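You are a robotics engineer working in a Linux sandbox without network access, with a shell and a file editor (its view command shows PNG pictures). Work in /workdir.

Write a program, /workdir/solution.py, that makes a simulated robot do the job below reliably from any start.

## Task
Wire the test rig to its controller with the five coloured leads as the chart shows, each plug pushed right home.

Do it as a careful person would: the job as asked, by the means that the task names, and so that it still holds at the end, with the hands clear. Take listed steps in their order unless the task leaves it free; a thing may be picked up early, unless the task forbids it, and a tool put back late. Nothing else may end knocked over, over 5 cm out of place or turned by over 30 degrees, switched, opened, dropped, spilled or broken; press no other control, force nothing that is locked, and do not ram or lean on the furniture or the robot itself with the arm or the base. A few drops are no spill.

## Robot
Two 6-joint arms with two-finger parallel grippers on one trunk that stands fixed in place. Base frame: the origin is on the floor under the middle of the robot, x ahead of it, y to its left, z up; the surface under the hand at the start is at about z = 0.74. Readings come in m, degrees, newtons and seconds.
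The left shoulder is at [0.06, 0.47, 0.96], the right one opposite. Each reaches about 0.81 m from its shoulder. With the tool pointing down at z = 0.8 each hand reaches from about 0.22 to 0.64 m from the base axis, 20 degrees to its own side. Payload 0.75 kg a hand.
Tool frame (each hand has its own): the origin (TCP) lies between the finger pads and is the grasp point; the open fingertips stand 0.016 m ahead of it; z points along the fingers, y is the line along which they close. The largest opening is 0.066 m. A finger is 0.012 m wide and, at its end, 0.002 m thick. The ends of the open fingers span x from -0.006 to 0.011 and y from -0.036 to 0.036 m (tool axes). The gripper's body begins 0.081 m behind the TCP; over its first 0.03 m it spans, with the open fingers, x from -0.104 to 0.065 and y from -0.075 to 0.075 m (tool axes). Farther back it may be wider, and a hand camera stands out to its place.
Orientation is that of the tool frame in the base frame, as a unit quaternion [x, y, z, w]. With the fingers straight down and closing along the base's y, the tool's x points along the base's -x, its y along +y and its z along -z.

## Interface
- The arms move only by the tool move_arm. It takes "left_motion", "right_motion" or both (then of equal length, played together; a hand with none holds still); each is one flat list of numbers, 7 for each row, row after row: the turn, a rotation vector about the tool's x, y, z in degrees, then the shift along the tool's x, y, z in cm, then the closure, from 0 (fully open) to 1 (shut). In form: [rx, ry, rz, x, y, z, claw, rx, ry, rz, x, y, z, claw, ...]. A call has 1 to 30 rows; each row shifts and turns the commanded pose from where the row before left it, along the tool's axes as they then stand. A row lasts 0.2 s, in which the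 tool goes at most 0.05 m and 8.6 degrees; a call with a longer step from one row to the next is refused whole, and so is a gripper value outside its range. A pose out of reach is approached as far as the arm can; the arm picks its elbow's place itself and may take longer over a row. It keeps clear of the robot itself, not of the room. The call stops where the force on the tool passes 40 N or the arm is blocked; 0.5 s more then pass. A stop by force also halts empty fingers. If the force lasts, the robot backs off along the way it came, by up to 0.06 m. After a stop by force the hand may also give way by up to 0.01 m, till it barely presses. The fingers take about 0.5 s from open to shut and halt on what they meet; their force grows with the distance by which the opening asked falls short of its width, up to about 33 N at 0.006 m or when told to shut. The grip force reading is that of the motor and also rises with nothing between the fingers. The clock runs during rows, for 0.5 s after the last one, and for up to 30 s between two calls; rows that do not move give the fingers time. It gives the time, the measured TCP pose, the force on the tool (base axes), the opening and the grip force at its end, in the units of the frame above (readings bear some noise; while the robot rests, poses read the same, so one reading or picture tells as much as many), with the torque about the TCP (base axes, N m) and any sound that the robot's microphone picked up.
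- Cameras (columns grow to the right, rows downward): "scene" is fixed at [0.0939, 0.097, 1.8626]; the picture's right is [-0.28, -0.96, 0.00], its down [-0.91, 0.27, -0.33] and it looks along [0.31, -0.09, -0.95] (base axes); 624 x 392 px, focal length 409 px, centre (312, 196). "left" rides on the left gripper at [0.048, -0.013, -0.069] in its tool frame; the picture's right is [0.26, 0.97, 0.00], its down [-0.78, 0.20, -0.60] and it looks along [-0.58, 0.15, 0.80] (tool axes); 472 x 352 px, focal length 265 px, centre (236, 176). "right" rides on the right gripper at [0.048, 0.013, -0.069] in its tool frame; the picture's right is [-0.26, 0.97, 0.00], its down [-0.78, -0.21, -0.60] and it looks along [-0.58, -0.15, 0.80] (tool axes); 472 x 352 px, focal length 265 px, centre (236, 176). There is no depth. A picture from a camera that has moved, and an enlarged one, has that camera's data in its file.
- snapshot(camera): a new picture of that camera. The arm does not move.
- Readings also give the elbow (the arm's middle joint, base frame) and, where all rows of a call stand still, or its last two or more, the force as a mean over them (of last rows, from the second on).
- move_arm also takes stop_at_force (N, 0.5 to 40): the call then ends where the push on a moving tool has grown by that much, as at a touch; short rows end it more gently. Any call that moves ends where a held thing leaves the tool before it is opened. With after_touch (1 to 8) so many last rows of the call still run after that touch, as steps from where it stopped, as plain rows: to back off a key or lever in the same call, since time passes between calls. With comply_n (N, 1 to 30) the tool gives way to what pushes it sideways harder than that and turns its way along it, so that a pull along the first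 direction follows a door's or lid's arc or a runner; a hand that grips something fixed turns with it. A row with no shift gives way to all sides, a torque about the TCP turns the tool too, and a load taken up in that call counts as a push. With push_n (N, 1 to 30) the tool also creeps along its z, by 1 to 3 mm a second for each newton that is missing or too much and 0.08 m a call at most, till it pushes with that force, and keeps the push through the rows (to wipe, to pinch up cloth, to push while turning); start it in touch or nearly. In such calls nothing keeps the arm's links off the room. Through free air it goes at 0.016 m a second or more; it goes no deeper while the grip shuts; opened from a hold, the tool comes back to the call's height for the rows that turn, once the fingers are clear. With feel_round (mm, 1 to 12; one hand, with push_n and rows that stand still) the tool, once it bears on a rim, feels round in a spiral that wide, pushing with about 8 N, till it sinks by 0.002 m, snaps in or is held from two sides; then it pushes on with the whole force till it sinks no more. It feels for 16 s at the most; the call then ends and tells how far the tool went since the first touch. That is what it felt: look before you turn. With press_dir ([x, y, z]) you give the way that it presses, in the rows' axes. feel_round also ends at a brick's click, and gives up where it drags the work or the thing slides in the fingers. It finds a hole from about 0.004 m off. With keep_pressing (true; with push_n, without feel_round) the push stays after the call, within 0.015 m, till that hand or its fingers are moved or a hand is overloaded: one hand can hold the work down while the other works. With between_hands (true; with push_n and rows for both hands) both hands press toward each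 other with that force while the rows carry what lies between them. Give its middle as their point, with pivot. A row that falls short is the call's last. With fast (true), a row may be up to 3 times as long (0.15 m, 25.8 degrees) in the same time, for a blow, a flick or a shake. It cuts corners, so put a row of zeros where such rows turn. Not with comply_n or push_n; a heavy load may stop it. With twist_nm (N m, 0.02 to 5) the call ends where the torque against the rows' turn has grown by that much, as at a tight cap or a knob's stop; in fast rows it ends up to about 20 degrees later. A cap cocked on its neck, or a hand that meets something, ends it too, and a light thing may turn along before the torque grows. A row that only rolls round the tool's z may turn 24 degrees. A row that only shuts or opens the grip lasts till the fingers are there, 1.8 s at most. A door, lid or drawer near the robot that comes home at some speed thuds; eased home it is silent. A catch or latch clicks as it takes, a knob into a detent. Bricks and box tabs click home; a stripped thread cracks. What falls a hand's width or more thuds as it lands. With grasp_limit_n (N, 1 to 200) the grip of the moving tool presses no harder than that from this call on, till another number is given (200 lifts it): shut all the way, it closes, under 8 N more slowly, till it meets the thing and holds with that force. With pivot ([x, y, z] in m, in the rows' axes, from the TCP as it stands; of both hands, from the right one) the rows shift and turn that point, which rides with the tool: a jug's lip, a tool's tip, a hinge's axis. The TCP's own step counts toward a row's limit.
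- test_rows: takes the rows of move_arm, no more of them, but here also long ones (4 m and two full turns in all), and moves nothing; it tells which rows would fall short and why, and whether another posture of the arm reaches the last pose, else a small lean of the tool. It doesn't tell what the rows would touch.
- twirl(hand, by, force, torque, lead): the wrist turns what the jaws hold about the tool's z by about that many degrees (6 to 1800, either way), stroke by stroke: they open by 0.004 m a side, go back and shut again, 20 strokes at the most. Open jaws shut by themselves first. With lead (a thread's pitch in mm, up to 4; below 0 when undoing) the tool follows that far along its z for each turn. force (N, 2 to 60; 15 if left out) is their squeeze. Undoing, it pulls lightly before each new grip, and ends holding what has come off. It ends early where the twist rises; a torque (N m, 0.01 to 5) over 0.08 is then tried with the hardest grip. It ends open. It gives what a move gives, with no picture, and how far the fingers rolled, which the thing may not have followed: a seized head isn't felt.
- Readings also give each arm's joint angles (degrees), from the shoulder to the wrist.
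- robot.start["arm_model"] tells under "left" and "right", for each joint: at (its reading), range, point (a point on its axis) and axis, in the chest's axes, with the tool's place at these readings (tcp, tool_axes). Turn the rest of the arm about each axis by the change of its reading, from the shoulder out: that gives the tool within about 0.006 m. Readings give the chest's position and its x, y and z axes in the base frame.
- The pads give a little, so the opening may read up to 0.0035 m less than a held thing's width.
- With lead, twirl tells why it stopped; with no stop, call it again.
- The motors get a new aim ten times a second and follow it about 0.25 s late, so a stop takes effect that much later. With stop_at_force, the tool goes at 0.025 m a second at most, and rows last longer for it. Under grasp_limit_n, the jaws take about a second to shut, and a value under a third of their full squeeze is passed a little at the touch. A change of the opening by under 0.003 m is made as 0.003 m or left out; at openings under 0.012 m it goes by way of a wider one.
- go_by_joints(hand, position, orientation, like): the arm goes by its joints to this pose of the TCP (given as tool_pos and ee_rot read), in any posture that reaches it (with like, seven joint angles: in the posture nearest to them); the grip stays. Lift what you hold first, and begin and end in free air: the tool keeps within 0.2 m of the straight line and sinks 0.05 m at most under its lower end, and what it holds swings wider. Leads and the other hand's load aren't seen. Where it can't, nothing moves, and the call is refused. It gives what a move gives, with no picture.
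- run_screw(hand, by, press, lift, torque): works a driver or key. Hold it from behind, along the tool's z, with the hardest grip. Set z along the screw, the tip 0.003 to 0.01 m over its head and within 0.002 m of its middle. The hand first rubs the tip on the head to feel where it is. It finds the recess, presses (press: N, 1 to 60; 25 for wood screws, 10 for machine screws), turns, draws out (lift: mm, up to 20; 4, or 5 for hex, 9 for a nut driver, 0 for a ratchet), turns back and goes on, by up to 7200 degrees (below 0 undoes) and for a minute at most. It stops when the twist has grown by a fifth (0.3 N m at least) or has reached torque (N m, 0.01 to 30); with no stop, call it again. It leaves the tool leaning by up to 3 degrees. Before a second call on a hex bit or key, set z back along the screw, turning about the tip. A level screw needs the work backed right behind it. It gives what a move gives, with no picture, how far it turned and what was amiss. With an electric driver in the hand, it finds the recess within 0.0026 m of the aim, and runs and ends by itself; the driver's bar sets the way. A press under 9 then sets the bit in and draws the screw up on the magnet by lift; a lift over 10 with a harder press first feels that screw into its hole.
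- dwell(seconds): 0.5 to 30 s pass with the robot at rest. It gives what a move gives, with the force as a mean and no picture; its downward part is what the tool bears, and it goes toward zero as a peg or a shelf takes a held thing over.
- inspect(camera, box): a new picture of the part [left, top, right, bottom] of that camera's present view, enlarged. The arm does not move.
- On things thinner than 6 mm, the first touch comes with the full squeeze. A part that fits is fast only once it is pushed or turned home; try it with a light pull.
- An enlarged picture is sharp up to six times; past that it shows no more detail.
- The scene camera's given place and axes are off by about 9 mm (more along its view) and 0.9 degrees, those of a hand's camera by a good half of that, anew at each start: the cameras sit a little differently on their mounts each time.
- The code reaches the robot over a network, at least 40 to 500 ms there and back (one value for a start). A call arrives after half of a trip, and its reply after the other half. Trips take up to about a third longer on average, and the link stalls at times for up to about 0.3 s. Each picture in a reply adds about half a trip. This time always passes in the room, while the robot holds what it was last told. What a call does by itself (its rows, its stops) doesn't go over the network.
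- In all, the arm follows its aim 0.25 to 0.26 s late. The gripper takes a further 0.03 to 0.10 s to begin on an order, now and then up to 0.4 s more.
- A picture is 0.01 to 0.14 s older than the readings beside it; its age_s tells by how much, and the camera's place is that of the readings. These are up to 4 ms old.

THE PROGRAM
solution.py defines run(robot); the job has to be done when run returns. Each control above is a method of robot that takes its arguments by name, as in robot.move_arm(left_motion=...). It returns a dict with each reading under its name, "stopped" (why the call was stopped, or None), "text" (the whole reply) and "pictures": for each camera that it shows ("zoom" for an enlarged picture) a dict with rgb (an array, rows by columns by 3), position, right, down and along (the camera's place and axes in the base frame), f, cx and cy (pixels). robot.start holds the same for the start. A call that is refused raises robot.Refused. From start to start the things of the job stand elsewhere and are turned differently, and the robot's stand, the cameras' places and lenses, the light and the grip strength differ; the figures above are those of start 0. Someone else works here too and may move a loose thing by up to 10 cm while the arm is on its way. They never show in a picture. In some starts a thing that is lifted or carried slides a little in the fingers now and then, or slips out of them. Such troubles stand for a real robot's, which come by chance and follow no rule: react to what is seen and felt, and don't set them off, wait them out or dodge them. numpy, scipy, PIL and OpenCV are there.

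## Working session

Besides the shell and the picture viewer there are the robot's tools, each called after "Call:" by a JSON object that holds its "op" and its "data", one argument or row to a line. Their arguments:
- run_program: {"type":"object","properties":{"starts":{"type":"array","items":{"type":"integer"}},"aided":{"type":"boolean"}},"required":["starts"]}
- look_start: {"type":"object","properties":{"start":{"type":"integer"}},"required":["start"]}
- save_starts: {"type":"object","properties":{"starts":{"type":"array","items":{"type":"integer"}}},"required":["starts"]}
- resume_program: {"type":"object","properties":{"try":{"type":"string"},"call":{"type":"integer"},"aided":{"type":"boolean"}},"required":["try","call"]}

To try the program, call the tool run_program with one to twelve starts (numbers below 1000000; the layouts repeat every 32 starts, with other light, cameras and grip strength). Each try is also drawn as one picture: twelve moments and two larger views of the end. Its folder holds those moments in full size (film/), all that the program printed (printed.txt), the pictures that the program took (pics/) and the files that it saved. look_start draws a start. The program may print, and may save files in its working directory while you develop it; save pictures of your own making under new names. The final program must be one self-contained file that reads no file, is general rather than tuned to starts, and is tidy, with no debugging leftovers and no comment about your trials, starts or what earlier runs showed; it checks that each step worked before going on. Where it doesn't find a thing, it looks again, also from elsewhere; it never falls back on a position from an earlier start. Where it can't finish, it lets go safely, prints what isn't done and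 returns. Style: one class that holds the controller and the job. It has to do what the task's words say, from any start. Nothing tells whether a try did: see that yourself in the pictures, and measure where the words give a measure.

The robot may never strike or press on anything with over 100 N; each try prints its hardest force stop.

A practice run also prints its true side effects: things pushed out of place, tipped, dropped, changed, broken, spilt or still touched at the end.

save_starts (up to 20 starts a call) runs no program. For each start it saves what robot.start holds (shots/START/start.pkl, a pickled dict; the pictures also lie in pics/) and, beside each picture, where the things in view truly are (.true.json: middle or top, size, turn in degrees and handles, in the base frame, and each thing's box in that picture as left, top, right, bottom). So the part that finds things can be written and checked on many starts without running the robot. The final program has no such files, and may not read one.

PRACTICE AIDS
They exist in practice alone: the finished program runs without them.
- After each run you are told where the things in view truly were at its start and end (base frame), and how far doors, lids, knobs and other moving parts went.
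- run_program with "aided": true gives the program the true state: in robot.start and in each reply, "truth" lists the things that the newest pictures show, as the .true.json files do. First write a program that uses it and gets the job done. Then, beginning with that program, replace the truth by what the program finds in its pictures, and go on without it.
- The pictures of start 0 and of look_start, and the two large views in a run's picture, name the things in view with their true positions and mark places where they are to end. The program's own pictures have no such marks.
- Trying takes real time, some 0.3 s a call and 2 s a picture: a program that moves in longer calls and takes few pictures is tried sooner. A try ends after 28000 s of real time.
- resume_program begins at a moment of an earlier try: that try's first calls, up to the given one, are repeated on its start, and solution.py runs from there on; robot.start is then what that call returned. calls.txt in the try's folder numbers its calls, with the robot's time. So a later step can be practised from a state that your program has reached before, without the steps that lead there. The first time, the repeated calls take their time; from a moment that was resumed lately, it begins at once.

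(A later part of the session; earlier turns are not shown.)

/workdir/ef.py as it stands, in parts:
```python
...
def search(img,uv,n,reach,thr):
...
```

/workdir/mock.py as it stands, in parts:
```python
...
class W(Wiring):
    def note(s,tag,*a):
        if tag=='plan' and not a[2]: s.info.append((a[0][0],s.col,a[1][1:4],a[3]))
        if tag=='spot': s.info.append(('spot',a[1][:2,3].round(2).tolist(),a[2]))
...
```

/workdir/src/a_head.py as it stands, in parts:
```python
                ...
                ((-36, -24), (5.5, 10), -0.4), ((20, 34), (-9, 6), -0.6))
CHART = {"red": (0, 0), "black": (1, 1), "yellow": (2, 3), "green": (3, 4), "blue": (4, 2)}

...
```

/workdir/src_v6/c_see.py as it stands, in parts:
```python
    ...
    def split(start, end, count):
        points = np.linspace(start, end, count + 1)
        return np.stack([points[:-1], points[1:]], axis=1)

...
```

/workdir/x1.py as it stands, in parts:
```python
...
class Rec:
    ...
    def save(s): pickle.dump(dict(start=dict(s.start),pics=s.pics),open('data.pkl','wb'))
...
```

View /workdir/start0/pics/000_scene.png

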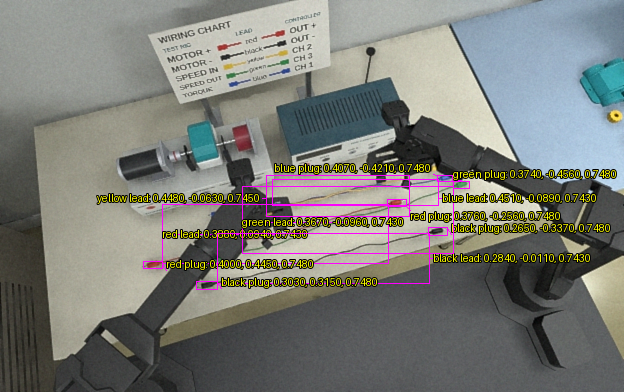

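```bash
cd /workdir && ls && ls runs | tail -5 && ls runs/037* | head -30 && ls shots | head -50
```

```text
__pycache__
base.py
black_views.pkl
dev.py
e1.py
e2.py
e3.py
ed.py
ef.py
fing.py
k1.py
k10.py
k11.py
k12.py
k13.py
k14.py
k15.py
k16.py
k17.py
k18.py
k19.py
k2.py
k20.py
k21.py
k22.py
k23.py
k24.py
k25.py
k26.py
k27.py
k28.py
k29.py
k3.py
k30.py
k31.py
k32.py
k4.py
k5.py
k6.py
k7.py
k8.py
k9.py
kin.py
lay.pkl
lay.py
lg.py
mk.py
mock.py
mont.py
mv.py
pan.pkl
paneldim.py
pics
plugdim.py
reach.pkl
rec.py
runs
scans.pkl
sheet.py
sheet2.py
shots
solution.py
solution_dev_037.py
src
src_v1
src_v2
src_v3
src_v4
src_v5
src_v6
start0
t1.py
t2.py
t3.py
t4.py
t5.py
t6.py
t7.py
t8.py
t9.py
u.py
v
views.py
w10.pkl
x.py
x1.py
x10.py
x11.py
x2.py
x3.py
x4.py
x5.py
x6.py
x7.py
x7h.py
x8.py
x9.py
037_start3025
037_start3026
037_start3027
037_start3029
037_start3032
runs/037_start3016:
calls.txt
film
film.png
i073.pkl
i088.pkl
i128.pkl
i144.pkl
i184.pkl
i198.pkl
i240.pkl
i254.pkl
i295.pkl
i310.pkl
log.txt
moves.pkl
o029_001_sight.jpg
o031_002_sight.jpg
o039_003_sight.jpg
o042_004_sight.jpg
o044_005_sight.jpg
o046_006_edge.jpg
o052_007_sight.jpg
o064_008_sight.jpg
o066_009_sight.jpg
o075_010_held.jpg
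o075_011_socket.jpg
o088_012_sight.jpg
o088_013_socket.jpg
o091_014_held.jpg
0
1
10
1000
1001
1002
1003
1004
1005
1006
1007
1008
1009
1010
1011
1012
1013
1014
1015
1016
1017
1018
1019
1020
1021
1022
1023
1024
1025
1026
1027
1028
1029
1030
1031
1032
1033
1034
1035
1036
1037
1038
1039
11
12
13
14
15
16
17
```

```bash
cd /workdir && python3 - <<'E'
p='src/a_head.py'
s=open(p).read()
old='CHART = {"red"'
new=('# The wiring chart: each lead\'s socket on the rig (MOTOR +, MOTOR -, SPEED IN, SPEED OUT, TORQUE)\n'
     '# and on the controller (OUT +, OUT -, CH 1, CH 2, CH 3), counted from the left.\n'
     'CHART = {"red"')
assert s.count(old)==1
open(p,'w').write(s.replace(old,new))
E
python3 mk.py && sed -n 34,42p solution.py && grep -c "note(" solution.py; md5sum solution.py; cp solution.py final_a.py
```

```text
PIN = {"red": 0.014, "black": 0.014, "yellow": 0.009, "green": 0.009, "blue": 0.009}
# What a lying plug looks like from above: ranges in mm along and across it from its body's middle,
# and how much its colour there speaks for it.  They are the body, the cord, and the table around them.
PLUG_PATTERN = (((-14, 14), (-9, 6.5), 1.0), ((-36, -17), (-9, 2), 0.3), ((-22, 22), (10.5, 15), -1.2),
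                ((-36, -24), (5.5, 10), -0.4), ((20, 34), (-9, 6), -0.6))
# The wiring chart: each lead's socket on the rig (MOTOR +, MOTOR -, SPEED IN, SPEED OUT, TORQUE)
# and on the controller (OUT +, OUT -, CH 1, CH 2, CH 3), counted from the left.
CHART = {"red": (0, 0), "black": (1, 1), "yellow": (2, 3), "green": (3, 4), "blue": (4, 2)}

0
2176b9f6f9b9eec6d3a5f8a8764f3f8c  solution.py
```

Call:
{"op": "run_program", "data": {
  "starts": [4000,4001,4002,4003,4004,4005,4006,4007,4012,4016,4020,4022]
}}

```text
start 4000: the program ran to its end; ended at 395 s after 348 calls; force stops 7, the hardest at 40 N; side effects: none; picture: runs/038_start4000/film.png
truly, at the start (base frame, m): red lead middle [0.388, 0.094, 0.743]; red plug middle [0.4, 0.445, 0.748], turned -1.0 degrees; red plug middle [0.376, -0.256, 0.748], turned -1.0 degrees; black lead middle [0.284, -0.011, 0.743]; black plug middle [0.303, 0.315, 0.748], turned -2.0 degrees; black plug middle [0.265, -0.337, 0.748], turned -2.0 degrees; yellow lead middle [0.448, -0.063, 0.745]; yellow plug middle [0.45, 0.261, 0.748], turned 2.0 degrees; yellow plug middle [0.445, -0.387, 0.748], turned 179.0 degrees; green lead middle [0.367, -0.096, 0.743]; green plug middle [0.363, 0.264, 0.748], turned 2.0 degrees; green plug middle [0.374, -0.456, 0.748], turned 2.0 degrees; blue lead middle [0.451, -0.089, 0.743]; blue plug middle [0.49, 0.245, 0.748], turned -6.0 degrees; blue plug middle [0.407, -0.421, 0.748], turned 177.0 degrees
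truly, at the end (base frame, m): red lead middle [0.386, 0.191, 0.759]; red plug middle [0.531, 0.41, 0.79], turned -91.0 degrees; red plug middle [0.531, -0.035, 0.79], turned -90.0 degrees; black lead middle [0.403, 0.128, 0.763]; black plug middle [0.531, 0.345, 0.79], turned -114.0 degrees; black plug middle [0.531, -0.095, 0.79], turned -88.0 degrees; yellow lead middle [0.424, 0.01, 0.762]; yellow plug middle [0.529, 0.255, 0.79], turned -111.0 degrees; yellow plug middle [0.529, -0.235, 0.79], turned 53.0 degrees; green lead middle [0.39, -0.05, 0.756]; green plug middle [0.529, 0.18, 0.79], turned -86.0 degrees; green plug middle [0.529, -0.295, 0.79], turned 73.0 degrees; blue lead middle [0.459, -0.034, 0.76]; blue plug middle [0.529, 0.105, 0.79], turned -90.0 degrees; blue plug middle [0.529, -0.175, 0.79], turned -82.0 degrees

start 4001: the program ran to its end; ended at 554 s after 481 calls; force stops 9, the hardest at 40 N; side effects: none; picture: runs/038_start4001/film.png
truly, at the start (base frame, m): red lead middle [0.389, -0.031, 0.743]; red plug middle [0.363, 0.319, 0.748], turned 5.0 degrees; red plug middle [0.414, -0.381, 0.748], turned 5.0 degrees; black lead middle [0.277, 0.003, 0.743]; black plug middle [0.297, 0.329, 0.748], turned -3.0 degrees; yellow lead middle [0.505, 0.01, 0.743]; yellow plug middle [0.512, 0.334, 0.748], turned 0.0 degrees; yellow plug middle [0.519, -0.312, 0.748], turned 12.0 degrees; green lead middle [0.466, 0.12, 0.743]; green plug middle [0.435, 0.479, 0.748], turned 5.0 degrees; green plug middle [0.491, -0.24, 0.748], turned -7.0 degrees; blue lead middle [0.465, -0.058, 0.743]; blue plug middle [0.434, 0.276, 0.748], turned 7.0 degrees; blue plug middle [0.496, -0.392, 0.748], turned 6.0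 degrees
truly, at the end (base frame, m): red lead middle [0.404, 0.163, 0.76]; red plug middle [0.531, 0.41, 0.79], turned -90.0 degrees; red plug middle [0.531, -0.035, 0.79], turned -90.0 degrees; black lead middle [0.41, 0.117, 0.761]; black plug middle [0.531, 0.345, 0.79], turned -82.0 degrees; black plug middle [0.531, -0.095, 0.79], turned -90.0 degrees; yellow lead middle [0.431, 0.016, 0.756]; yellow plug middle [0.529, 0.255, 0.79], turned 94.0 degrees; yellow plug middle [0.528, -0.236, 0.79], turned 107.0 degrees; green lead middle [0.42, -0.017, 0.758]; green plug middle [0.529, 0.18, 0.79], turned -89.0 degrees; green plug middle [0.529, -0.295, 0.79], turned -91.0 degrees; blue lead middle [0.394, -0.072, 0.764]; blue plug middle [0.529, 0.105, 0.79], turned -90.0 degrees; blue plug middle [0.529, -0.175, 0.791], turned 79.0 degrees
right hand, green lead: no plug lies where it was seen

start 4002: the program ran to its end; ended at 467 s after 426 calls; force stops 2, the hardest at 40 N; side effects: none; picture: runs/038_start4002/film.png
truly, at the start (base frame, m): red lead middle [0.385, 0.029, 0.743]; red plug middle [0.424, 0.378, 0.748], turned -5.0 degrees; red plug middle [0.346, -0.319, 0.748], turned -5.0 degrees; black lead middle [0.218, -0.062, 0.743]; black plug middle [0.225, 0.264, 0.748], turned 0.0 degrees; black plug middle [0.211, -0.388, 0.748], turned 0.0 degrees; yellow lead middle [0.427, -0.025, 0.743]; yellow plug middle [0.437, 0.299, 0.748], turned -1.0 degrees; yellow plug middle [0.418, -0.349, 0.748], turned -1.0 degrees; green lead middle [0.274, -0.064, 0.743]; green plug middle [0.277, 0.296, 0.748], turned 0.0 degrees; green plug middle [0.271, -0.425, 0.748], turned -12.0 degrees; blue lead middle [0.298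, -0.176, 0.743]; blue plug middle [0.361, 0.154, 0.748], turned -10.0 degrees; blue plug middle [0.234, -0.506, 0.748], turned -10.0 degrees
truly, at the end (base frame, m): red lead middle [0.336, 0.085, 0.757]; red plug middle [0.481, 0.31, 0.79], turned 86.0 degrees; red plug middle [0.481, -0.135, 0.79], turned -94.0 degrees; black lead middle [0.353, 0.025, 0.763]; black plug middle [0.481, 0.245, 0.79], turned 92.0 degrees; black plug middle [0.481, -0.195, 0.79], turned 88.0 degrees; yellow lead middle [0.378, -0.089, 0.758]; yellow plug middle [0.479, 0.155, 0.79], turned 104.0 degrees; yellow plug middle [0.479, -0.335, 0.79], turned 90.0 degrees; green lead middle [0.337, -0.147, 0.76]; green plug middle [0.479, 0.08, 0.791], turned -97.0 degrees; green plug middle [0.479, -0.395, 0.79], turned -86.0 degrees; blue lead middle [0.319, -0.133, 0.758]; blue plug middle [0.479, 0.005, 0.79], turned -90.0 degrees; blue plug middle [0.479, -0.275, 0.79], turned -91.0 degrees

start 4003: the program ran to its end; ended at 482 s after 341 calls; force stops 6, the hardest at 40 N; side effects: none; picture: runs/038_start4003/film.png
truly, at the start (base frame, m): red lead middle [0.394, -0.045, 0.743]; red plug middle [0.387, 0.305, 0.748], turned 2.0 degrees; red plug middle [0.399, -0.396, 0.748], turned 2.0 degrees; black lead middle [0.283, 0.025, 0.743]; black plug middle [0.265, 0.351, 0.748], turned 4.0 degrees; black plug middle [0.301, -0.301, 0.748], turned 4.0 degrees; yellow lead middle [0.477, 0.039, 0.744]; yellow plug middle [0.514, 0.354, 0.748], turned -3.0 degrees; yellow plug middle [0.442, -0.27, 0.748], turned 13.0 degrees; green lead middle [0.338, 0.061, 0.743]; green plug middle [0.331, 0.421, 0.748], turned 2.0 degrees; green plug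 middle [0.346, -0.3, 0.748], turned 2.0 degrees; blue lead middle [0.452, -0.018, 0.743]; blue plug middle [0.439, 0.318, 0.748], turned 5.0 degrees; blue plug middle [0.481, -0.352, 0.748], turned 5.0 degrees
truly, at the end (base frame, m): red lead middle [0.387, 0.187, 0.757]; red plug middle [0.531, 0.41, 0.79], turned -90.0 degrees; red plug middle [0.531, -0.035, 0.79], turned -90.0 degrees; black lead middle [0.403, 0.128, 0.762]; black plug middle [0.531, 0.345, 0.79], turned 93.0 degrees; black plug middle [0.532, -0.095, 0.79], turned -90.0 degrees; yellow lead middle [0.426, 0.01, 0.759]; yellow plug middle [0.529, 0.255, 0.79], turned 94.0 degrees; yellow plug middle [0.529, -0.235, 0.79], turned -88.0 degrees; green lead middle [0.387, -0.054, 0.758]; green plug middle [0.529, 0.18, 0.79], turned -102.0 degrees; green plug middle [0.529, -0.295, 0.79], turned 102.0 degrees; blue lead middle [0.398, 0.003, 0.756]; blue plug middle [0.529, 0.105, 0.79], turned -89.0 degrees; blue plug middle [0.529, -0.175, 0.79], turned 91.0 degrees

start 4004: the program ran to its end; ended at 888 s after 594 calls; force stops 5, the hardest at 42 N; side effects: none; picture: runs/038_start4004/film.png
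truly, at the start (base frame, m): red lead middle [0.334, 0.027, 0.743]; red plug middle [0.327, 0.374, 0.748], turned 4.0 degrees; red plug middle [0.336, -0.321, 0.748], turned 3.0 degrees; black lead middle [0.237, -0.053, 0.743]; black plug middle [0.231, 0.273, 0.748], turned 2.0 degrees; black plug middle [0.244, -0.38, 0.748], turned 2.0 degrees; yellow lead middle [0.369, -0.055, 0.744]; yellow plug middle [0.271, 0.25, 0.748], turned 16.0 degrees; yellow plug middle [0.435, -0.368, 0.748], turned 13.0 degrees; green lead middle [0.271, 0.028, 0.743]; green plug middle [0.257, 0.388, 0.748], turned 3.0 degrees; green plug middle [0.287, -0.332, 0.748], turned 3.0 degrees; blue lead middle [0.414, 0.061, 0.743]; blue plug middle [0.369, 0.394, 0.748], turned 9.0 degrees; blue plug middle [0.458, -0.272, 0.748], turned 9.0 degrees
truly, at the end (base frame, m): red lead middle [0.335, 0.189, 0.759]; red plug middle [0.481, 0.41, 0.79], turned -91.0 degrees; red plug middle [0.481, -0.035, 0.79], turned -92.0 degrees; black lead middle [0.355, 0.125, 0.759]; black plug middle [0.481, 0.345, 0.789], turned -90.0 degrees; black plug middle [0.481, -0.095, 0.79], turned -91.0 degrees; yellow lead middle [0.376, 0.011, 0.76]; yellow plug middle [0.479, 0.255, 0.79], turned -87.0 degrees; yellow plug middle [0.479, -0.235, 0.79], turned 85.0 degrees; green lead middle [0.338, -0.055, 0.757]; green plug middle [0.479, 0.18, 0.79], turned -88.0 degrees; green plug middle [0.479, -0.295, 0.79], turned 102.0 degrees; blue lead middle [0.425, 0.012, 0.759]; blue plug middle [0.479, 0.105, 0.791], turned 178.0 degrees; blue plug middle [0.479, -0.175, 0.79], turned -59.0 degrees
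left hand, black lead: the socket is empty
left hand, black lead: the socket is empty
left hand, black lead: the socket is empty
left hand, black lead: the socket is empty

start 4005: the program ran to its end; ended at 545 s after 402 calls; force stops 7, the hardest at 40 N; side effects: none; picture: runs/038_start4005/film.png
truly, at the start (base frame, m): red lead middle [0.464, 0.115, 0.743]; red plug middle [0.422, 0.459, 0.748], turned 5.0 degrees; red plug middle [0.514, -0.221, 0.748], turned -6.0 degrees; black lead middle [0.329, -0.09, 0.744]; black plug middle [0.273, 0.23, 0.748], turned 5.0 degrees; black plug middle [0.374, -0.411, 0.748], turned 9.0 degrees; yellow lead middle [0.505, -0.011, 0.744]; yellow plug middle [0.453, 0.292, 0.748], turned 34.0 degrees; yellow plug middle [0.49, -0.327, 0.748], turned -173.0 degrees; green lead middle [0.307, 0.034, 0.743]; green plug middle [0.334, 0.391, 0.748], turned -3.0 degrees; green plug middle [0.273, -0.324, 0.748], turned -4.0 degrees; blue lead middle [0.426, -0.013, 0.743]; blue plug middle [0.4, 0.322, 0.748], turned 5.0 degrees; blue plug middle [0.451, -0.348, 0.748], turned 5.0 degrees
truly, at the end (base frame, m): red lead middle [0.464, 0.187, 0.756]; red plug middle [0.531, 0.41, 0.79], turned -90.0 degrees; red plug middle [0.531, -0.036, 0.79], turned -89.0 degrees; black lead middle [0.405, 0.127, 0.759]; black plug middle [0.531, 0.345, 0.79], turned 88.0 degrees; black plug middle [0.531, -0.095, 0.79], turned -90.0 degrees; yellow lead middle [0.426, 0.009, 0.761]; yellow plug middle [0.529, 0.255, 0.79], turned -92.0 degrees; yellow plug middle [0.529, -0.235, 0.791], turned 73.0 degrees; green lead middle [0.387, -0.055, 0.757]; green plug middle [0.529, 0.18, 0.79],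 turned -83.0 degrees; green plug middle [0.529, -0.295, 0.791], turned 21.0 degrees; blue lead middle [0.452, -0.033, 0.76]; blue plug middle [0.529, 0.105, 0.79], turned -98.0 degrees; blue plug middle [0.529, -0.175, 0.79], turned 76.0 degrees

start 4006: the program ran to its end; ended at 531 s after 367 calls; force stops 6, the hardest at 40 N; side effects: none; picture: runs/038_start4006/film.png
truly, at the start (base frame, m): red lead middle [0.311, -0.066, 0.743]; red plug middle [0.306, 0.284, 0.748], turned 2.0 degrees; red plug middle [0.315, -0.417, 0.748], turned 2.0 degrees; black lead middle [0.282, -0.011, 0.743]; black plug middle [0.268, 0.315, 0.748], turned 3.0 degrees; black plug middle [0.296, -0.338, 0.748], turned 3.0 degrees; yellow lead middle [0.433, -0.08, 0.744]; yellow plug middle [0.522, 0.225, 0.748], turned 145.0 degrees; yellow plug middle [0.385, -0.4, 0.748], turned -7.0 degrees; green lead middle [0.378, 0.095, 0.743]; green plug middle [0.404, 0.454, 0.748], turned -3.0 degrees; green plug middle [0.354, -0.265, 0.748], turned -3.0 degrees; blue lead middle [0.469, 0.129, 0.743]; blue plug middle [0.506, 0.463, 0.748], turned -5.0 degrees; blue plug middle [0.432, -0.206, 0.748], turned -5.0 degrees
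truly, at the end (base frame, m): red lead middle [0.386, 0.191, 0.758]; red plug middle [0.531, 0.41, 0.79], turned -92.0 degrees; red plug middle [0.531, -0.035, 0.79], turned -90.0 degrees; black lead middle [0.402, 0.127, 0.763]; black plug middle [0.531, 0.345, 0.79], turned -91.0 degrees; black plug middle [0.531, -0.095, 0.79], turned -90.0 degrees; yellow lead middle [0.431, 0.012, 0.759]; yellow plug middle [0.529, 0.255, 0.79], turned 93.0 degrees; yellow plug middle [0.529, -0.235, 0.79], turned 89.0 degrees; green lead middle [0.389, -0.048, 0.757]; green plug middle [0.529, 0.18, 0.79], turned -103.0 degrees; green plug middle [0.529, -0.295, 0.79], turned 61.0 degrees; blue lead middle [0.447, 0.019, 0.764]; blue plug middle [0.529, 0.105, 0.791], turned 160.0 degrees; blue plug middle [0.529, -0.175, 0.79], turned -17.0 degrees

start 4007: the program ran to its end; ended at 677 s after 442 calls; force stops 13, the hardest at 46 N; side effects: none; picture: runs/038_start4007/film.png
truly, at the start (base frame, m): red lead middle [0.437, -0.012, 0.743]; red plug middle [0.376, 0.331, 0.748], turned 2.0 degrees; red plug middle [0.498, -0.357, 0.748], turned 10.0 degrees; black lead middle [0.264, 0.072, 0.743]; black plug middle [0.27, 0.399, 0.748], turned 0.0 degrees; black plug middle [0.257, -0.254, 0.748], turned 0.0 degrees; yellow lead middle [0.466, 0.083, 0.744]; yellow plug middle [0.483, 0.407, 0.748], turned -3.0 degrees; yellow plug middle [0.451, -0.241, 0.748], turned -5.0 degrees; green lead middle [0.445, 0.201, 0.743]; green plug middle [0.406, 0.559, 0.748], turned 8.0 degrees; green plug middle [0.486, -0.157, 0.748], turned 4.0 degrees; blue lead middle [0.405, -0.002, 0.744]; blue plug middle [0.528, 0.309, 0.748], turned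 153.0 degrees; blue plug middle [0.327, -0.327, 0.748], turned -8.0 degrees
truly, at the end (base frame, m): red lead middle [0.42, 0.226, 0.757]; red plug middle [0.531, 0.46, 0.79], turned -89.0 degrees; red plug middle [0.531, 0.014, 0.79], turned -85.0 degrees; black lead middle [0.401, 0.177, 0.765]; black plug middle [0.532, 0.395, 0.79], turned -61.0 degrees; black plug middle [0.531, -0.045, 0.79], turned -89.0 degrees; yellow lead middle [0.424, 0.061, 0.76]; yellow plug middle [0.529, 0.305, 0.79], turned 90.0 degrees; yellow plug middle [0.529, -0.185, 0.79], turned 64.0 degrees; green lead middle [0.452, 0.021, 0.76]; green plug middle [0.529, 0.229, 0.79], turned 97.0 degrees; green plug middle [0.529, -0.245, 0.79], turned -95.0 degrees; blue lead middle [0.371, 0.036, 0.761]; blue plug middle [0.529, 0.155, 0.791], turned -100.0 degrees; blue plug middle [0.529, -0.125, 0.79], turned -95.0 degrees
left hand, blue lead: stopped in row 2 (left hand): the force on the tool passed its limit at 46 N (the readings are from after the stop); the commanded pose is now the measured one
right hand, red lead: the plug does not go right home

start 4012: the program ran to its end; ended at 584 s after 421 calls; force stops 1, the hardest at 40 N; side effects: none; picture: runs/038_start4012/film.png
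truly, at the start (base frame, m): red lead middle [0.437, -0.08, 0.743]; red plug middle [0.445, 0.269, 0.748], turned -1.0 degrees; red plug middle [0.428, -0.428, 0.748], turned -2.0 degrees; black lead middle [0.217, 0.0, 0.743]; black plug middle [0.22, 0.327, 0.748], turned 1.0 degrees; black plug middle [0.215, -0.326, 0.748], turned 1.0 degrees; yellow lead middle [0.422, -0.022, 0.744]; yellow plug middle [0.391, 0.3, 0.748], turned -163.0 degrees; yellow plug middle [0.465, -0.337, 0.748], turned 17.0 degrees; green lead middle [0.309, -0.071, 0.743]; green plug middle [0.279, 0.288, 0.748], turned 6.0 degrees; green plug middle [0.34, -0.43, 0.748], turned 6.0 degrees; blue lead middle [0.405, 0.074, 0.743]; blue plug middle [0.418, 0.41, 0.748], turned -1.0 degrees; blue plug middle [0.391, -0.262, 0.748], turned -1.0 degrees
truly, at the end (base frame, m): red lead middle [0.405, 0.124, 0.76]; red plug middle [0.481, 0.41, 0.79], turned -88.0 degrees; red plug middle [0.481, -0.035, 0.79], turned -90.0 degrees; black lead middle [0.353, 0.126, 0.764]; black plug middle [0.481, 0.345, 0.79], turned -90.0 degrees; black plug middle [0.481, -0.095, 0.79], turned 85.0 degrees; yellow lead middle [0.39, 0.034, 0.76]; yellow plug middle [0.479, 0.255, 0.79], turned -88.0 degrees; yellow plug middle [0.479, -0.235, 0.79], turned 92.0 degrees; green lead middle [0.336, -0.056, 0.759]; green plug middle [0.479, 0.18, 0.79], turned 169.0 degrees; green plug middle [0.479, -0.295, 0.79], turned 79.0 degrees; blue lead middle [0.359, 0.015, 0.754]; blue plug middle [0.479, 0.105, 0.79], turned 95.0 degrees; blue plug middle [0.479, -0.175, 0.789], turned 123.0 degrees

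start 4016: the program ran to its end; ended at 530 s after 428 calls; force stops 6, the hardest at 40 N; side effects: none; picture: runs/038_start4016/film.png
truly, at the start (base frame, m): red lead middle [0.42, 0.095, 0.743]; red plug middle [0.375, 0.441, 0.748], turned 9.0 degrees; red plug middle [0.462, -0.248, 0.748], turned 1.0 degrees; black lead middle [0.213, 0.004, 0.743]; black plug middle [0.218, 0.33, 0.748], turned 0.0 degrees; black plug middle [0.208, -0.323, 0.748], turned 0.0 degrees; yellow lead middle [0.395, -0.111, 0.743]; yellow plug middle [0.458, 0.206, 0.748], turned -13.0 degrees; yellow plug middle [0.334, -0.43, 0.748], turned -10.0 degrees; green lead middle [0.28, -0.087, 0.743]; green plug middle [0.278, 0.273, 0.748], turned 1.0 degrees; green plug middle [0.284, -0.448, 0.748], turned 1.0 degrees; blue lead middle [0.367, 0.014, 0.743]; blue plug middle [0.373, 0.35, 0.748], turned 0.0 degrees; blue plug middle [0.361, -0.323, 0.748], turned -5.0 degrees
truly, at the end (base frame, m): red lead middle [0.339, 0.142, 0.757]; red plug middle [0.481, 0.36, 0.79], turned -87.0 degrees; red plug middle [0.481, -0.085, 0.79], turned -91.0 degrees; black lead middle [0.352, 0.078, 0.763]; black plug middle [0.481, 0.295, 0.79], turned -89.0 degrees; black plug middle [0.481, -0.145, 0.79], turned -83.0 degrees; yellow lead middle [0.379, -0.041, 0.76]; yellow plug middle [0.479, 0.205, 0.79], turned 89.0 degrees; yellow plug middle [0.479, -0.285, 0.79], turned 108.0 degrees; green lead middle [0.336, -0.107, 0.759]; green plug middle [0.479, 0.129, 0.791], turned -94.0 degrees; green plug middle [0.479, -0.345, 0.791], turned 12.0 degrees; blue lead middle [0.342, -0.029, 0.757]; blue plug middle [0.479, 0.055, 0.79], turned -94.0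 degrees; blue plug middle [0.479, -0.225, 0.79], turned -86.0 degrees

start 4020: the program ran to its end; ended at 494 s after 382 calls; force stops 6, the hardest at 40 N; side effects: none; picture: runs/038_start4020/film.png
truly, at the start (base frame, m): red lead middle [0.38, 0.002, 0.743]; red plug middle [0.37, 0.353, 0.748], turned 3.0 degrees; red plug middle [0.39, -0.348, 0.748], turned 3.0 degrees; black lead middle [0.323, -0.048, 0.745]; black plug middle [0.364, 0.266, 0.748], turned -166.0 degrees; black plug middle [0.308, -0.362, 0.748], turned 21.0 degrees; yellow lead middle [0.475, 0.062, 0.743]; yellow plug middle [0.465, -0.262, 0.748], turned -1.0 degrees; green lead middle [0.353, 0.111, 0.744]; green plug middle [0.327, 0.453, 0.748], turned 167.0 degrees; green plug middle [0.333, -0.213, 0.748], turned -42.0 degrees; blue lead middle [0.417, 0.094, 0.743]; blue plug middle [0.406, 0.431, 0.748], turned 3.0 degrees; blue plug middle [0.428, -0.242, 0.748], turned 3.0 degrees
truly, at the end (base frame, m): red lead middle [0.421, 0.146, 0.761]; red plug middle [0.531, 0.41, 0.79], turned 61.0 degrees; red plug middle [0.531, -0.036, 0.79], turned -88.0 degrees; black lead middle [0.414, 0.14, 0.76]; black plug middle [0.531, 0.345, 0.79], turned 89.0 degrees; black plug middle [0.531, -0.095, 0.79], turned -112.0 degrees; yellow lead middle [0.428, 0.015, 0.759]; yellow plug middle [0.529, 0.255, 0.79], turned 94.0 degrees; yellow plug middle [0.529, -0.235, 0.79], turned 91.0 degrees; green lead middle [0.412, -0.036, 0.757]; green plug middle [0.529, 0.18, 0.79], turned -76.0 degrees; green plug middle [0.529, -0.295, 0.79], turned 6.0 degrees; blue lead middle [0.437, 0.029, 0.758]; blue plug middle [0.529, 0.105, 0.79], turned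 -90.0 degrees; blue plug middle [0.529, -0.175, 0.79], turned 71.0 degrees

start 4022: the program ran to its end; ended at 481 s after 396 calls; force stops 5, the hardest at 40 N; side effects: none; picture: runs/038_start4022/film.png
truly, at the start (base frame, m): red lead middle [0.424, -0.027, 0.744]; red plug middle [0.456, 0.321, 0.748], turned -6.0 degrees; red plug middle [0.377, -0.373, 0.748], turned -5.0 degrees; black lead middle [0.272, 0.123, 0.743]; black plug middle [0.242, 0.449, 0.748], turned 6.0 degrees; black plug middle [0.302, -0.202, 0.748], turned 6.0 degrees; yellow lead middle [0.394, -0.012, 0.743]; yellow plug middle [0.364, 0.31, 0.748], turned 0.0 degrees; yellow plug middle [0.44, -0.333, 0.748], turned 9.0 degrees; green lead middle [0.235, -0.002, 0.743]; green plug middle [0.209, 0.357, 0.748], turned 5.0 degrees; green plug middle [0.263, -0.361, 0.748], turned 5.0 degrees; blue lead middle [0.348, 0.059, 0.743]; blue plug middle [0.34, 0.395, 0.748], turned -3.0 degrees; blue plug middle [0.356, -0.277, 0.748], turned 2.0 degrees
truly, at the end (base frame, m): red lead middle [0.34, 0.18, 0.758]; red plug middle [0.481, 0.41, 0.79], turned -90.0 degrees; red plug middle [0.481, -0.035, 0.79], turned -91.0 degrees; black lead middle [0.351, 0.126, 0.765]; black plug middle [0.481, 0.345, 0.79], turned -88.0 degrees; black plug middle [0.481, -0.095, 0.79], turned -88.0 degrees; yellow lead middle [0.375, 0.009, 0.759]; yellow plug middle [0.479, 0.255, 0.79], turned -113.0 degrees; yellow plug middle [0.479, -0.235, 0.79], turned 88.0 degrees; green lead middle [0.335, -0.055, 0.76]; green plug middle [0.479, 0.18, 0.79], turned -90.0 degrees; green plug middle [0.479, -0.295, 0.79], turned -88.0 degrees; blue lead middle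 [0.328, 0.003, 0.758]; blue plug middle [0.479, 0.105, 0.79], turned 76.0 degrees; blue plug middle [0.479, -0.175, 0.79], turned 43.0 degrees
```

```bash
cd /workdir && cat runs/038_start4004/printed.txt; ls runs/038_start4004 runs/038_start4004/pics | head -20; ls runs/038_start4004/pics | wc -l; grep -n -v "move_arm" runs/038_start4004/calls.txt | cut -c1-110 | tail -130 | awk '{printf "%s | ", $0} END {print ""}' | cut -c1-6000
```

```text
left hand, black lead: the socket is empty
left hand, black lead: the socket is empty
left hand, black lead: the socket is empty
left hand, black lead: the socket is empty
runs/038_start4004:
calls.txt
film
film.png
pics
printed.txt
solution.py

runs/038_start4004/pics:
000_left.json
000_left.png
000_right.json
000_right.png
000_scene.json
000_scene.png
002_scene.json
002_scene.png
005_right.json
005_right.png
008_right.json
250
2:2 3.8 s snapshot | 5:5 9.2 s snapshot | 7:7 13.0 s snapshot | 9:9 17.0 s snapshot | 11:11 20.1 s snapshot | 14:14 25.6 s snapshot | 16:16 28.6 s snapshot | 18:18 32.7 s snapshot | 20:20 36.9 s snapshot | 22:22 40.5 s snapshot | 24:24 45.0 s inspect | 25:25 45.7 s inspect | 26:26 46.4 s inspect | 29:29 56.0 s inspect | 31:31 58.7 s inspect | 37:37 69.2 s inspect | 39:39 72.0 s inspect | 50:50 89.0 s inspect | 52:52 92.0 s inspect | 54:54 94.3 s inspect | 64:64 109.7 s inspect | 78:78 127.2 s inspect | 81:81 130.3 s inspect | 97:97 150.6 s inspect | 101:101 157.8 s inspect | 102:102 158.4 s inspect | 103:103 159.1 s inspect | 106:106 167.7 s inspect | 108:108 170.6 s inspect | 121:121 188.2 s inspect | 123:123 190.5 s inspect | 131:131 203.1 s inspect | 133:133 205.8 s inspect | 141:141 220.8 s inspect | 158:158 244.2 s inspect | 160:160 246.2 s inspect | 162:162 248.0 s inspect | 182:182 274.0 s inspect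 | 195:195 291.3 s inspect | 199:199 298.7 s inspect | 200:200 299.3 s inspect | 201:201 300.0 s inspect | 204:204 307.8 s inspect | 206:206 310.5 s inspect | 215:215 326.1 s inspect | 232:232 349.8 s inspect | 234:234 351.8 s inspect | 237:237 357.5 s inspect | 238:238 358.1 s inspect | 239:239 358.7 s inspect | 242:242 366.2 s inspect | 244:244 368.9 s inspect | 252:252 383.1 s inspect | 269:269 405.7 s inspect | 271:271 407.7 s inspect | 274:274 413.5 s inspect | 275:275 414.1 s inspect | 276:276 414.8 s inspect | 279:279 424.1 s inspect | 281:281 426.8 s inspect | 283:283 428.9 s inspect | 289:289 436.5 s inspect | 302:302 453.9 s inspect | 304:304 456.6 s inspect | 306:306 458.9 s inspect | 308:308 461.0 s inspect | 314:314 468.4 s inspect | 322:322 478.5 s inspect | 324:324 483.7 s inspect | 326:326 486.5 s inspect | 335:335 500.4 s inspect | 350:350 519.5 s inspect | 352:352 521.5 s inspect | 367:367 540.6 s inspect | 371:371 547.8 s inspect | 372:372 548.4 s inspect | 373:373 549.0 s inspect | 376:376 557.8 s inspect | 378:378 560.5 s inspect | 384:384 570.7 s inspect | 386:386 573.0 s inspect | 394:394 586.0 s inspect | 407:407 603.0 s inspect | 409:409 605.1 s inspect | 422:422 621.7 s inspect | 426:426 628.8 s inspect | 427:427 629.5 s inspect | 428:428 630.1 s inspect | 431:431 637.6 s inspect | 433:433 640.3 s inspect | 440:440 653.5 s inspect | 458:458 677.0 s inspect | 460:460 679.0 s inspect | 463:463 684.8 s inspect | 464:464 685.4 s inspect | 465:465 686.1 s inspect | 468:468 694.3 s inspect | 470:470 696.9 s inspect | 478:478 711.0 s inspect | 493:493 731.7 s inspect | 508:508 753.7 s inspect | 511:511 759.5 s inspect | 512:512 760.2 s inspect | 513:513 760.8 s inspect | 516:516 770.4 s inspect | 518:518 773.2 s inspect | 525:525 784.7 s inspect | 527:527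 787.1 s inspect | 537:537 804.0 s inspect | 551:551 823.3 s inspect | 553:553 825.4 s inspect | 566:566 843.5 s inspect | 572:572 856.3 s inspect | 574:574 858.4 s inspect | 576:576 860.8 s inspect | 578:578 862.9 s inspect | 580:580 865.0 s inspect | 584:584 873.4 s inspect | 586:586 875.8 s inspect | 588:588 878.0 s inspect | 590:590 880.1 s inspect | 592:592 882.3 s inspect | 
```

View /workdir/runs/038_start4004/film.png

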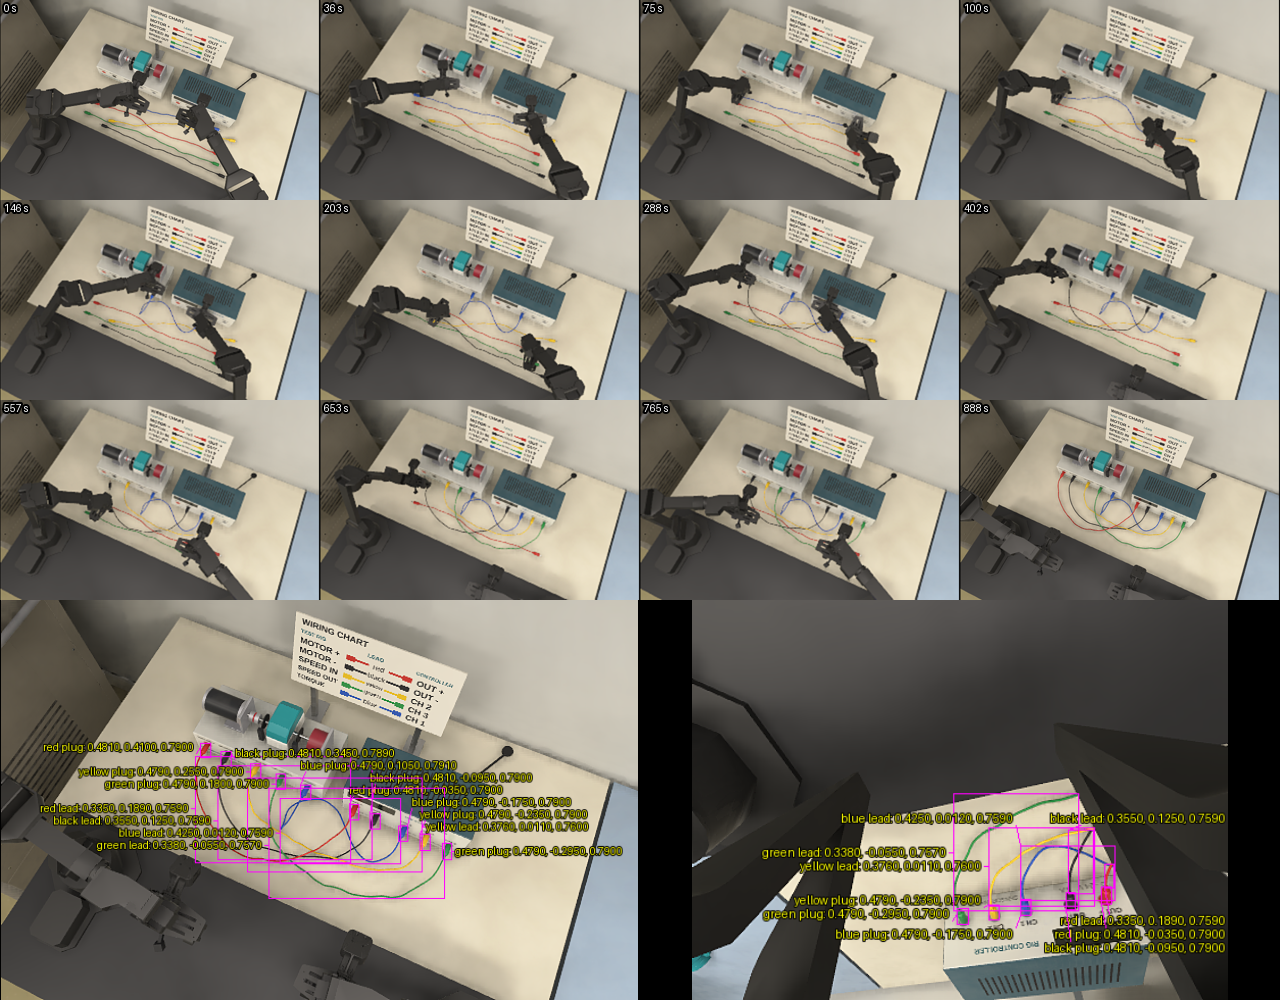

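```bash
cd /workdir && python3 - <<'E'
from PIL import Image, ImageDraw
import glob
d='runs/038_start4004/pics/'
ids=[141,158,160,162, 215,232,234,244, 252,269,271,433, 440,458,460,470, 478,493,508,574]
W,H=354,264
im=Image.new('RGB',(W*4,H*5))
for k,i in enumerate(ids):
    f=glob.glob(d+'%03d_*.png'%i)
    if not f: print('no',i); continue
    t=Image.open(f[0]).convert('RGB').resize((W,H)); ImageDraw.Draw(t).text((3,3),str(i),fill=(255,255,0))
    im.paste(t,((k%4)*W,(k//4)*H))
im.save('v/m4004.png')
E
sed -n '139,163p' runs/038_start4004/calls.txt | cut -c1-200
```

```text
no 141
no 162
no 215
no 244
no 252
no 269
no 271
no 433
no 440
no 458
no 460
no 470
no 493
no 574
139 219.1 s move_arm
140 220.4 s move_arm
141 220.8 s inspect
142 222.5 s move_arm
143 223.8 s move_arm
144 224.9 s move_arm
145 226.6 s move_arm
146 227.9 s move_arm
147 229.0 s move_arm
148 230.4 s move_arm
149 231.7 s move_arm
150 233.0 s move_arm
151 234.1 s move_arm
152 235.6 s move_arm
153 236.7 s move_arm
154 238.0 s move_arm
155 239.3 s move_arm
156 240.9 s move_arm
157 243.8 s move_arm
158 244.2 s inspect
159 245.8 s move_arm
160 246.2 s inspect
161 247.6 s move_arm
162 248.0 s inspect
163 249.8 s move_arm
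```

View /workdir/v/m4004.png

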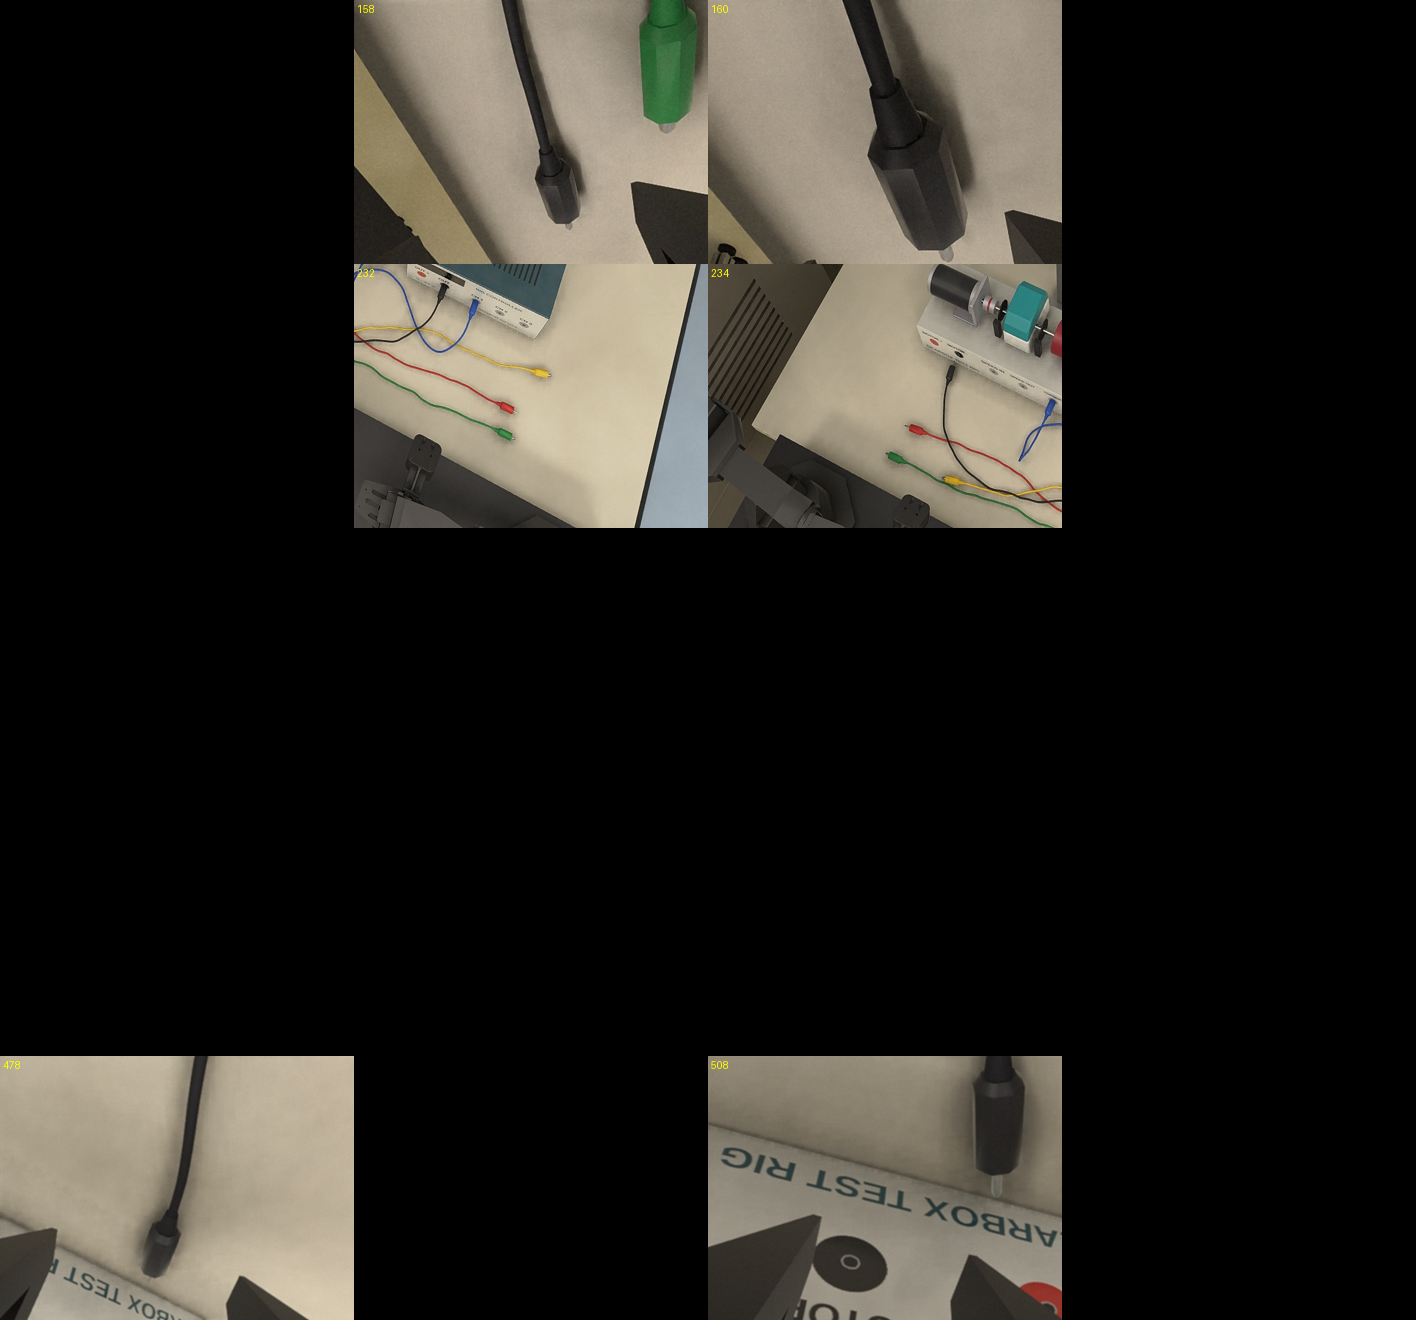

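```bash
cd /workdir && python3 - <<'E'
from PIL import Image, ImageDraw
import glob,re
d='runs/038_start4004/'
calls=[int(l.split()[0]) for l in open(d+'calls.txt') if re.search('snapshot|inspect',l)]
fs=[f for f in sorted(glob.glob(d+'pics/*.png')) if '/000_' not in f]
print(len(calls),len(fs))
m=dict(zip(calls,fs))
ids=[133,141,158,160, 206,215,232,234, 244,252,269,271, 433,440,458,460, 470,478,493,508]
W,H=354,264
im=Image.new('RGB',(W*4,H*5))
for k,i in enumerate(ids):
    t=Image.open(m[i]).convert('RGB').resize((W,H)); ImageDraw.Draw(t).text((3,3),str(i)+' '+m[i][-14:],fill=(255,255,0))
    im.paste(t,((k%4)*W,(k//4)*H))
im.save('v/m4004.png')
E
```

```text
122 122
```

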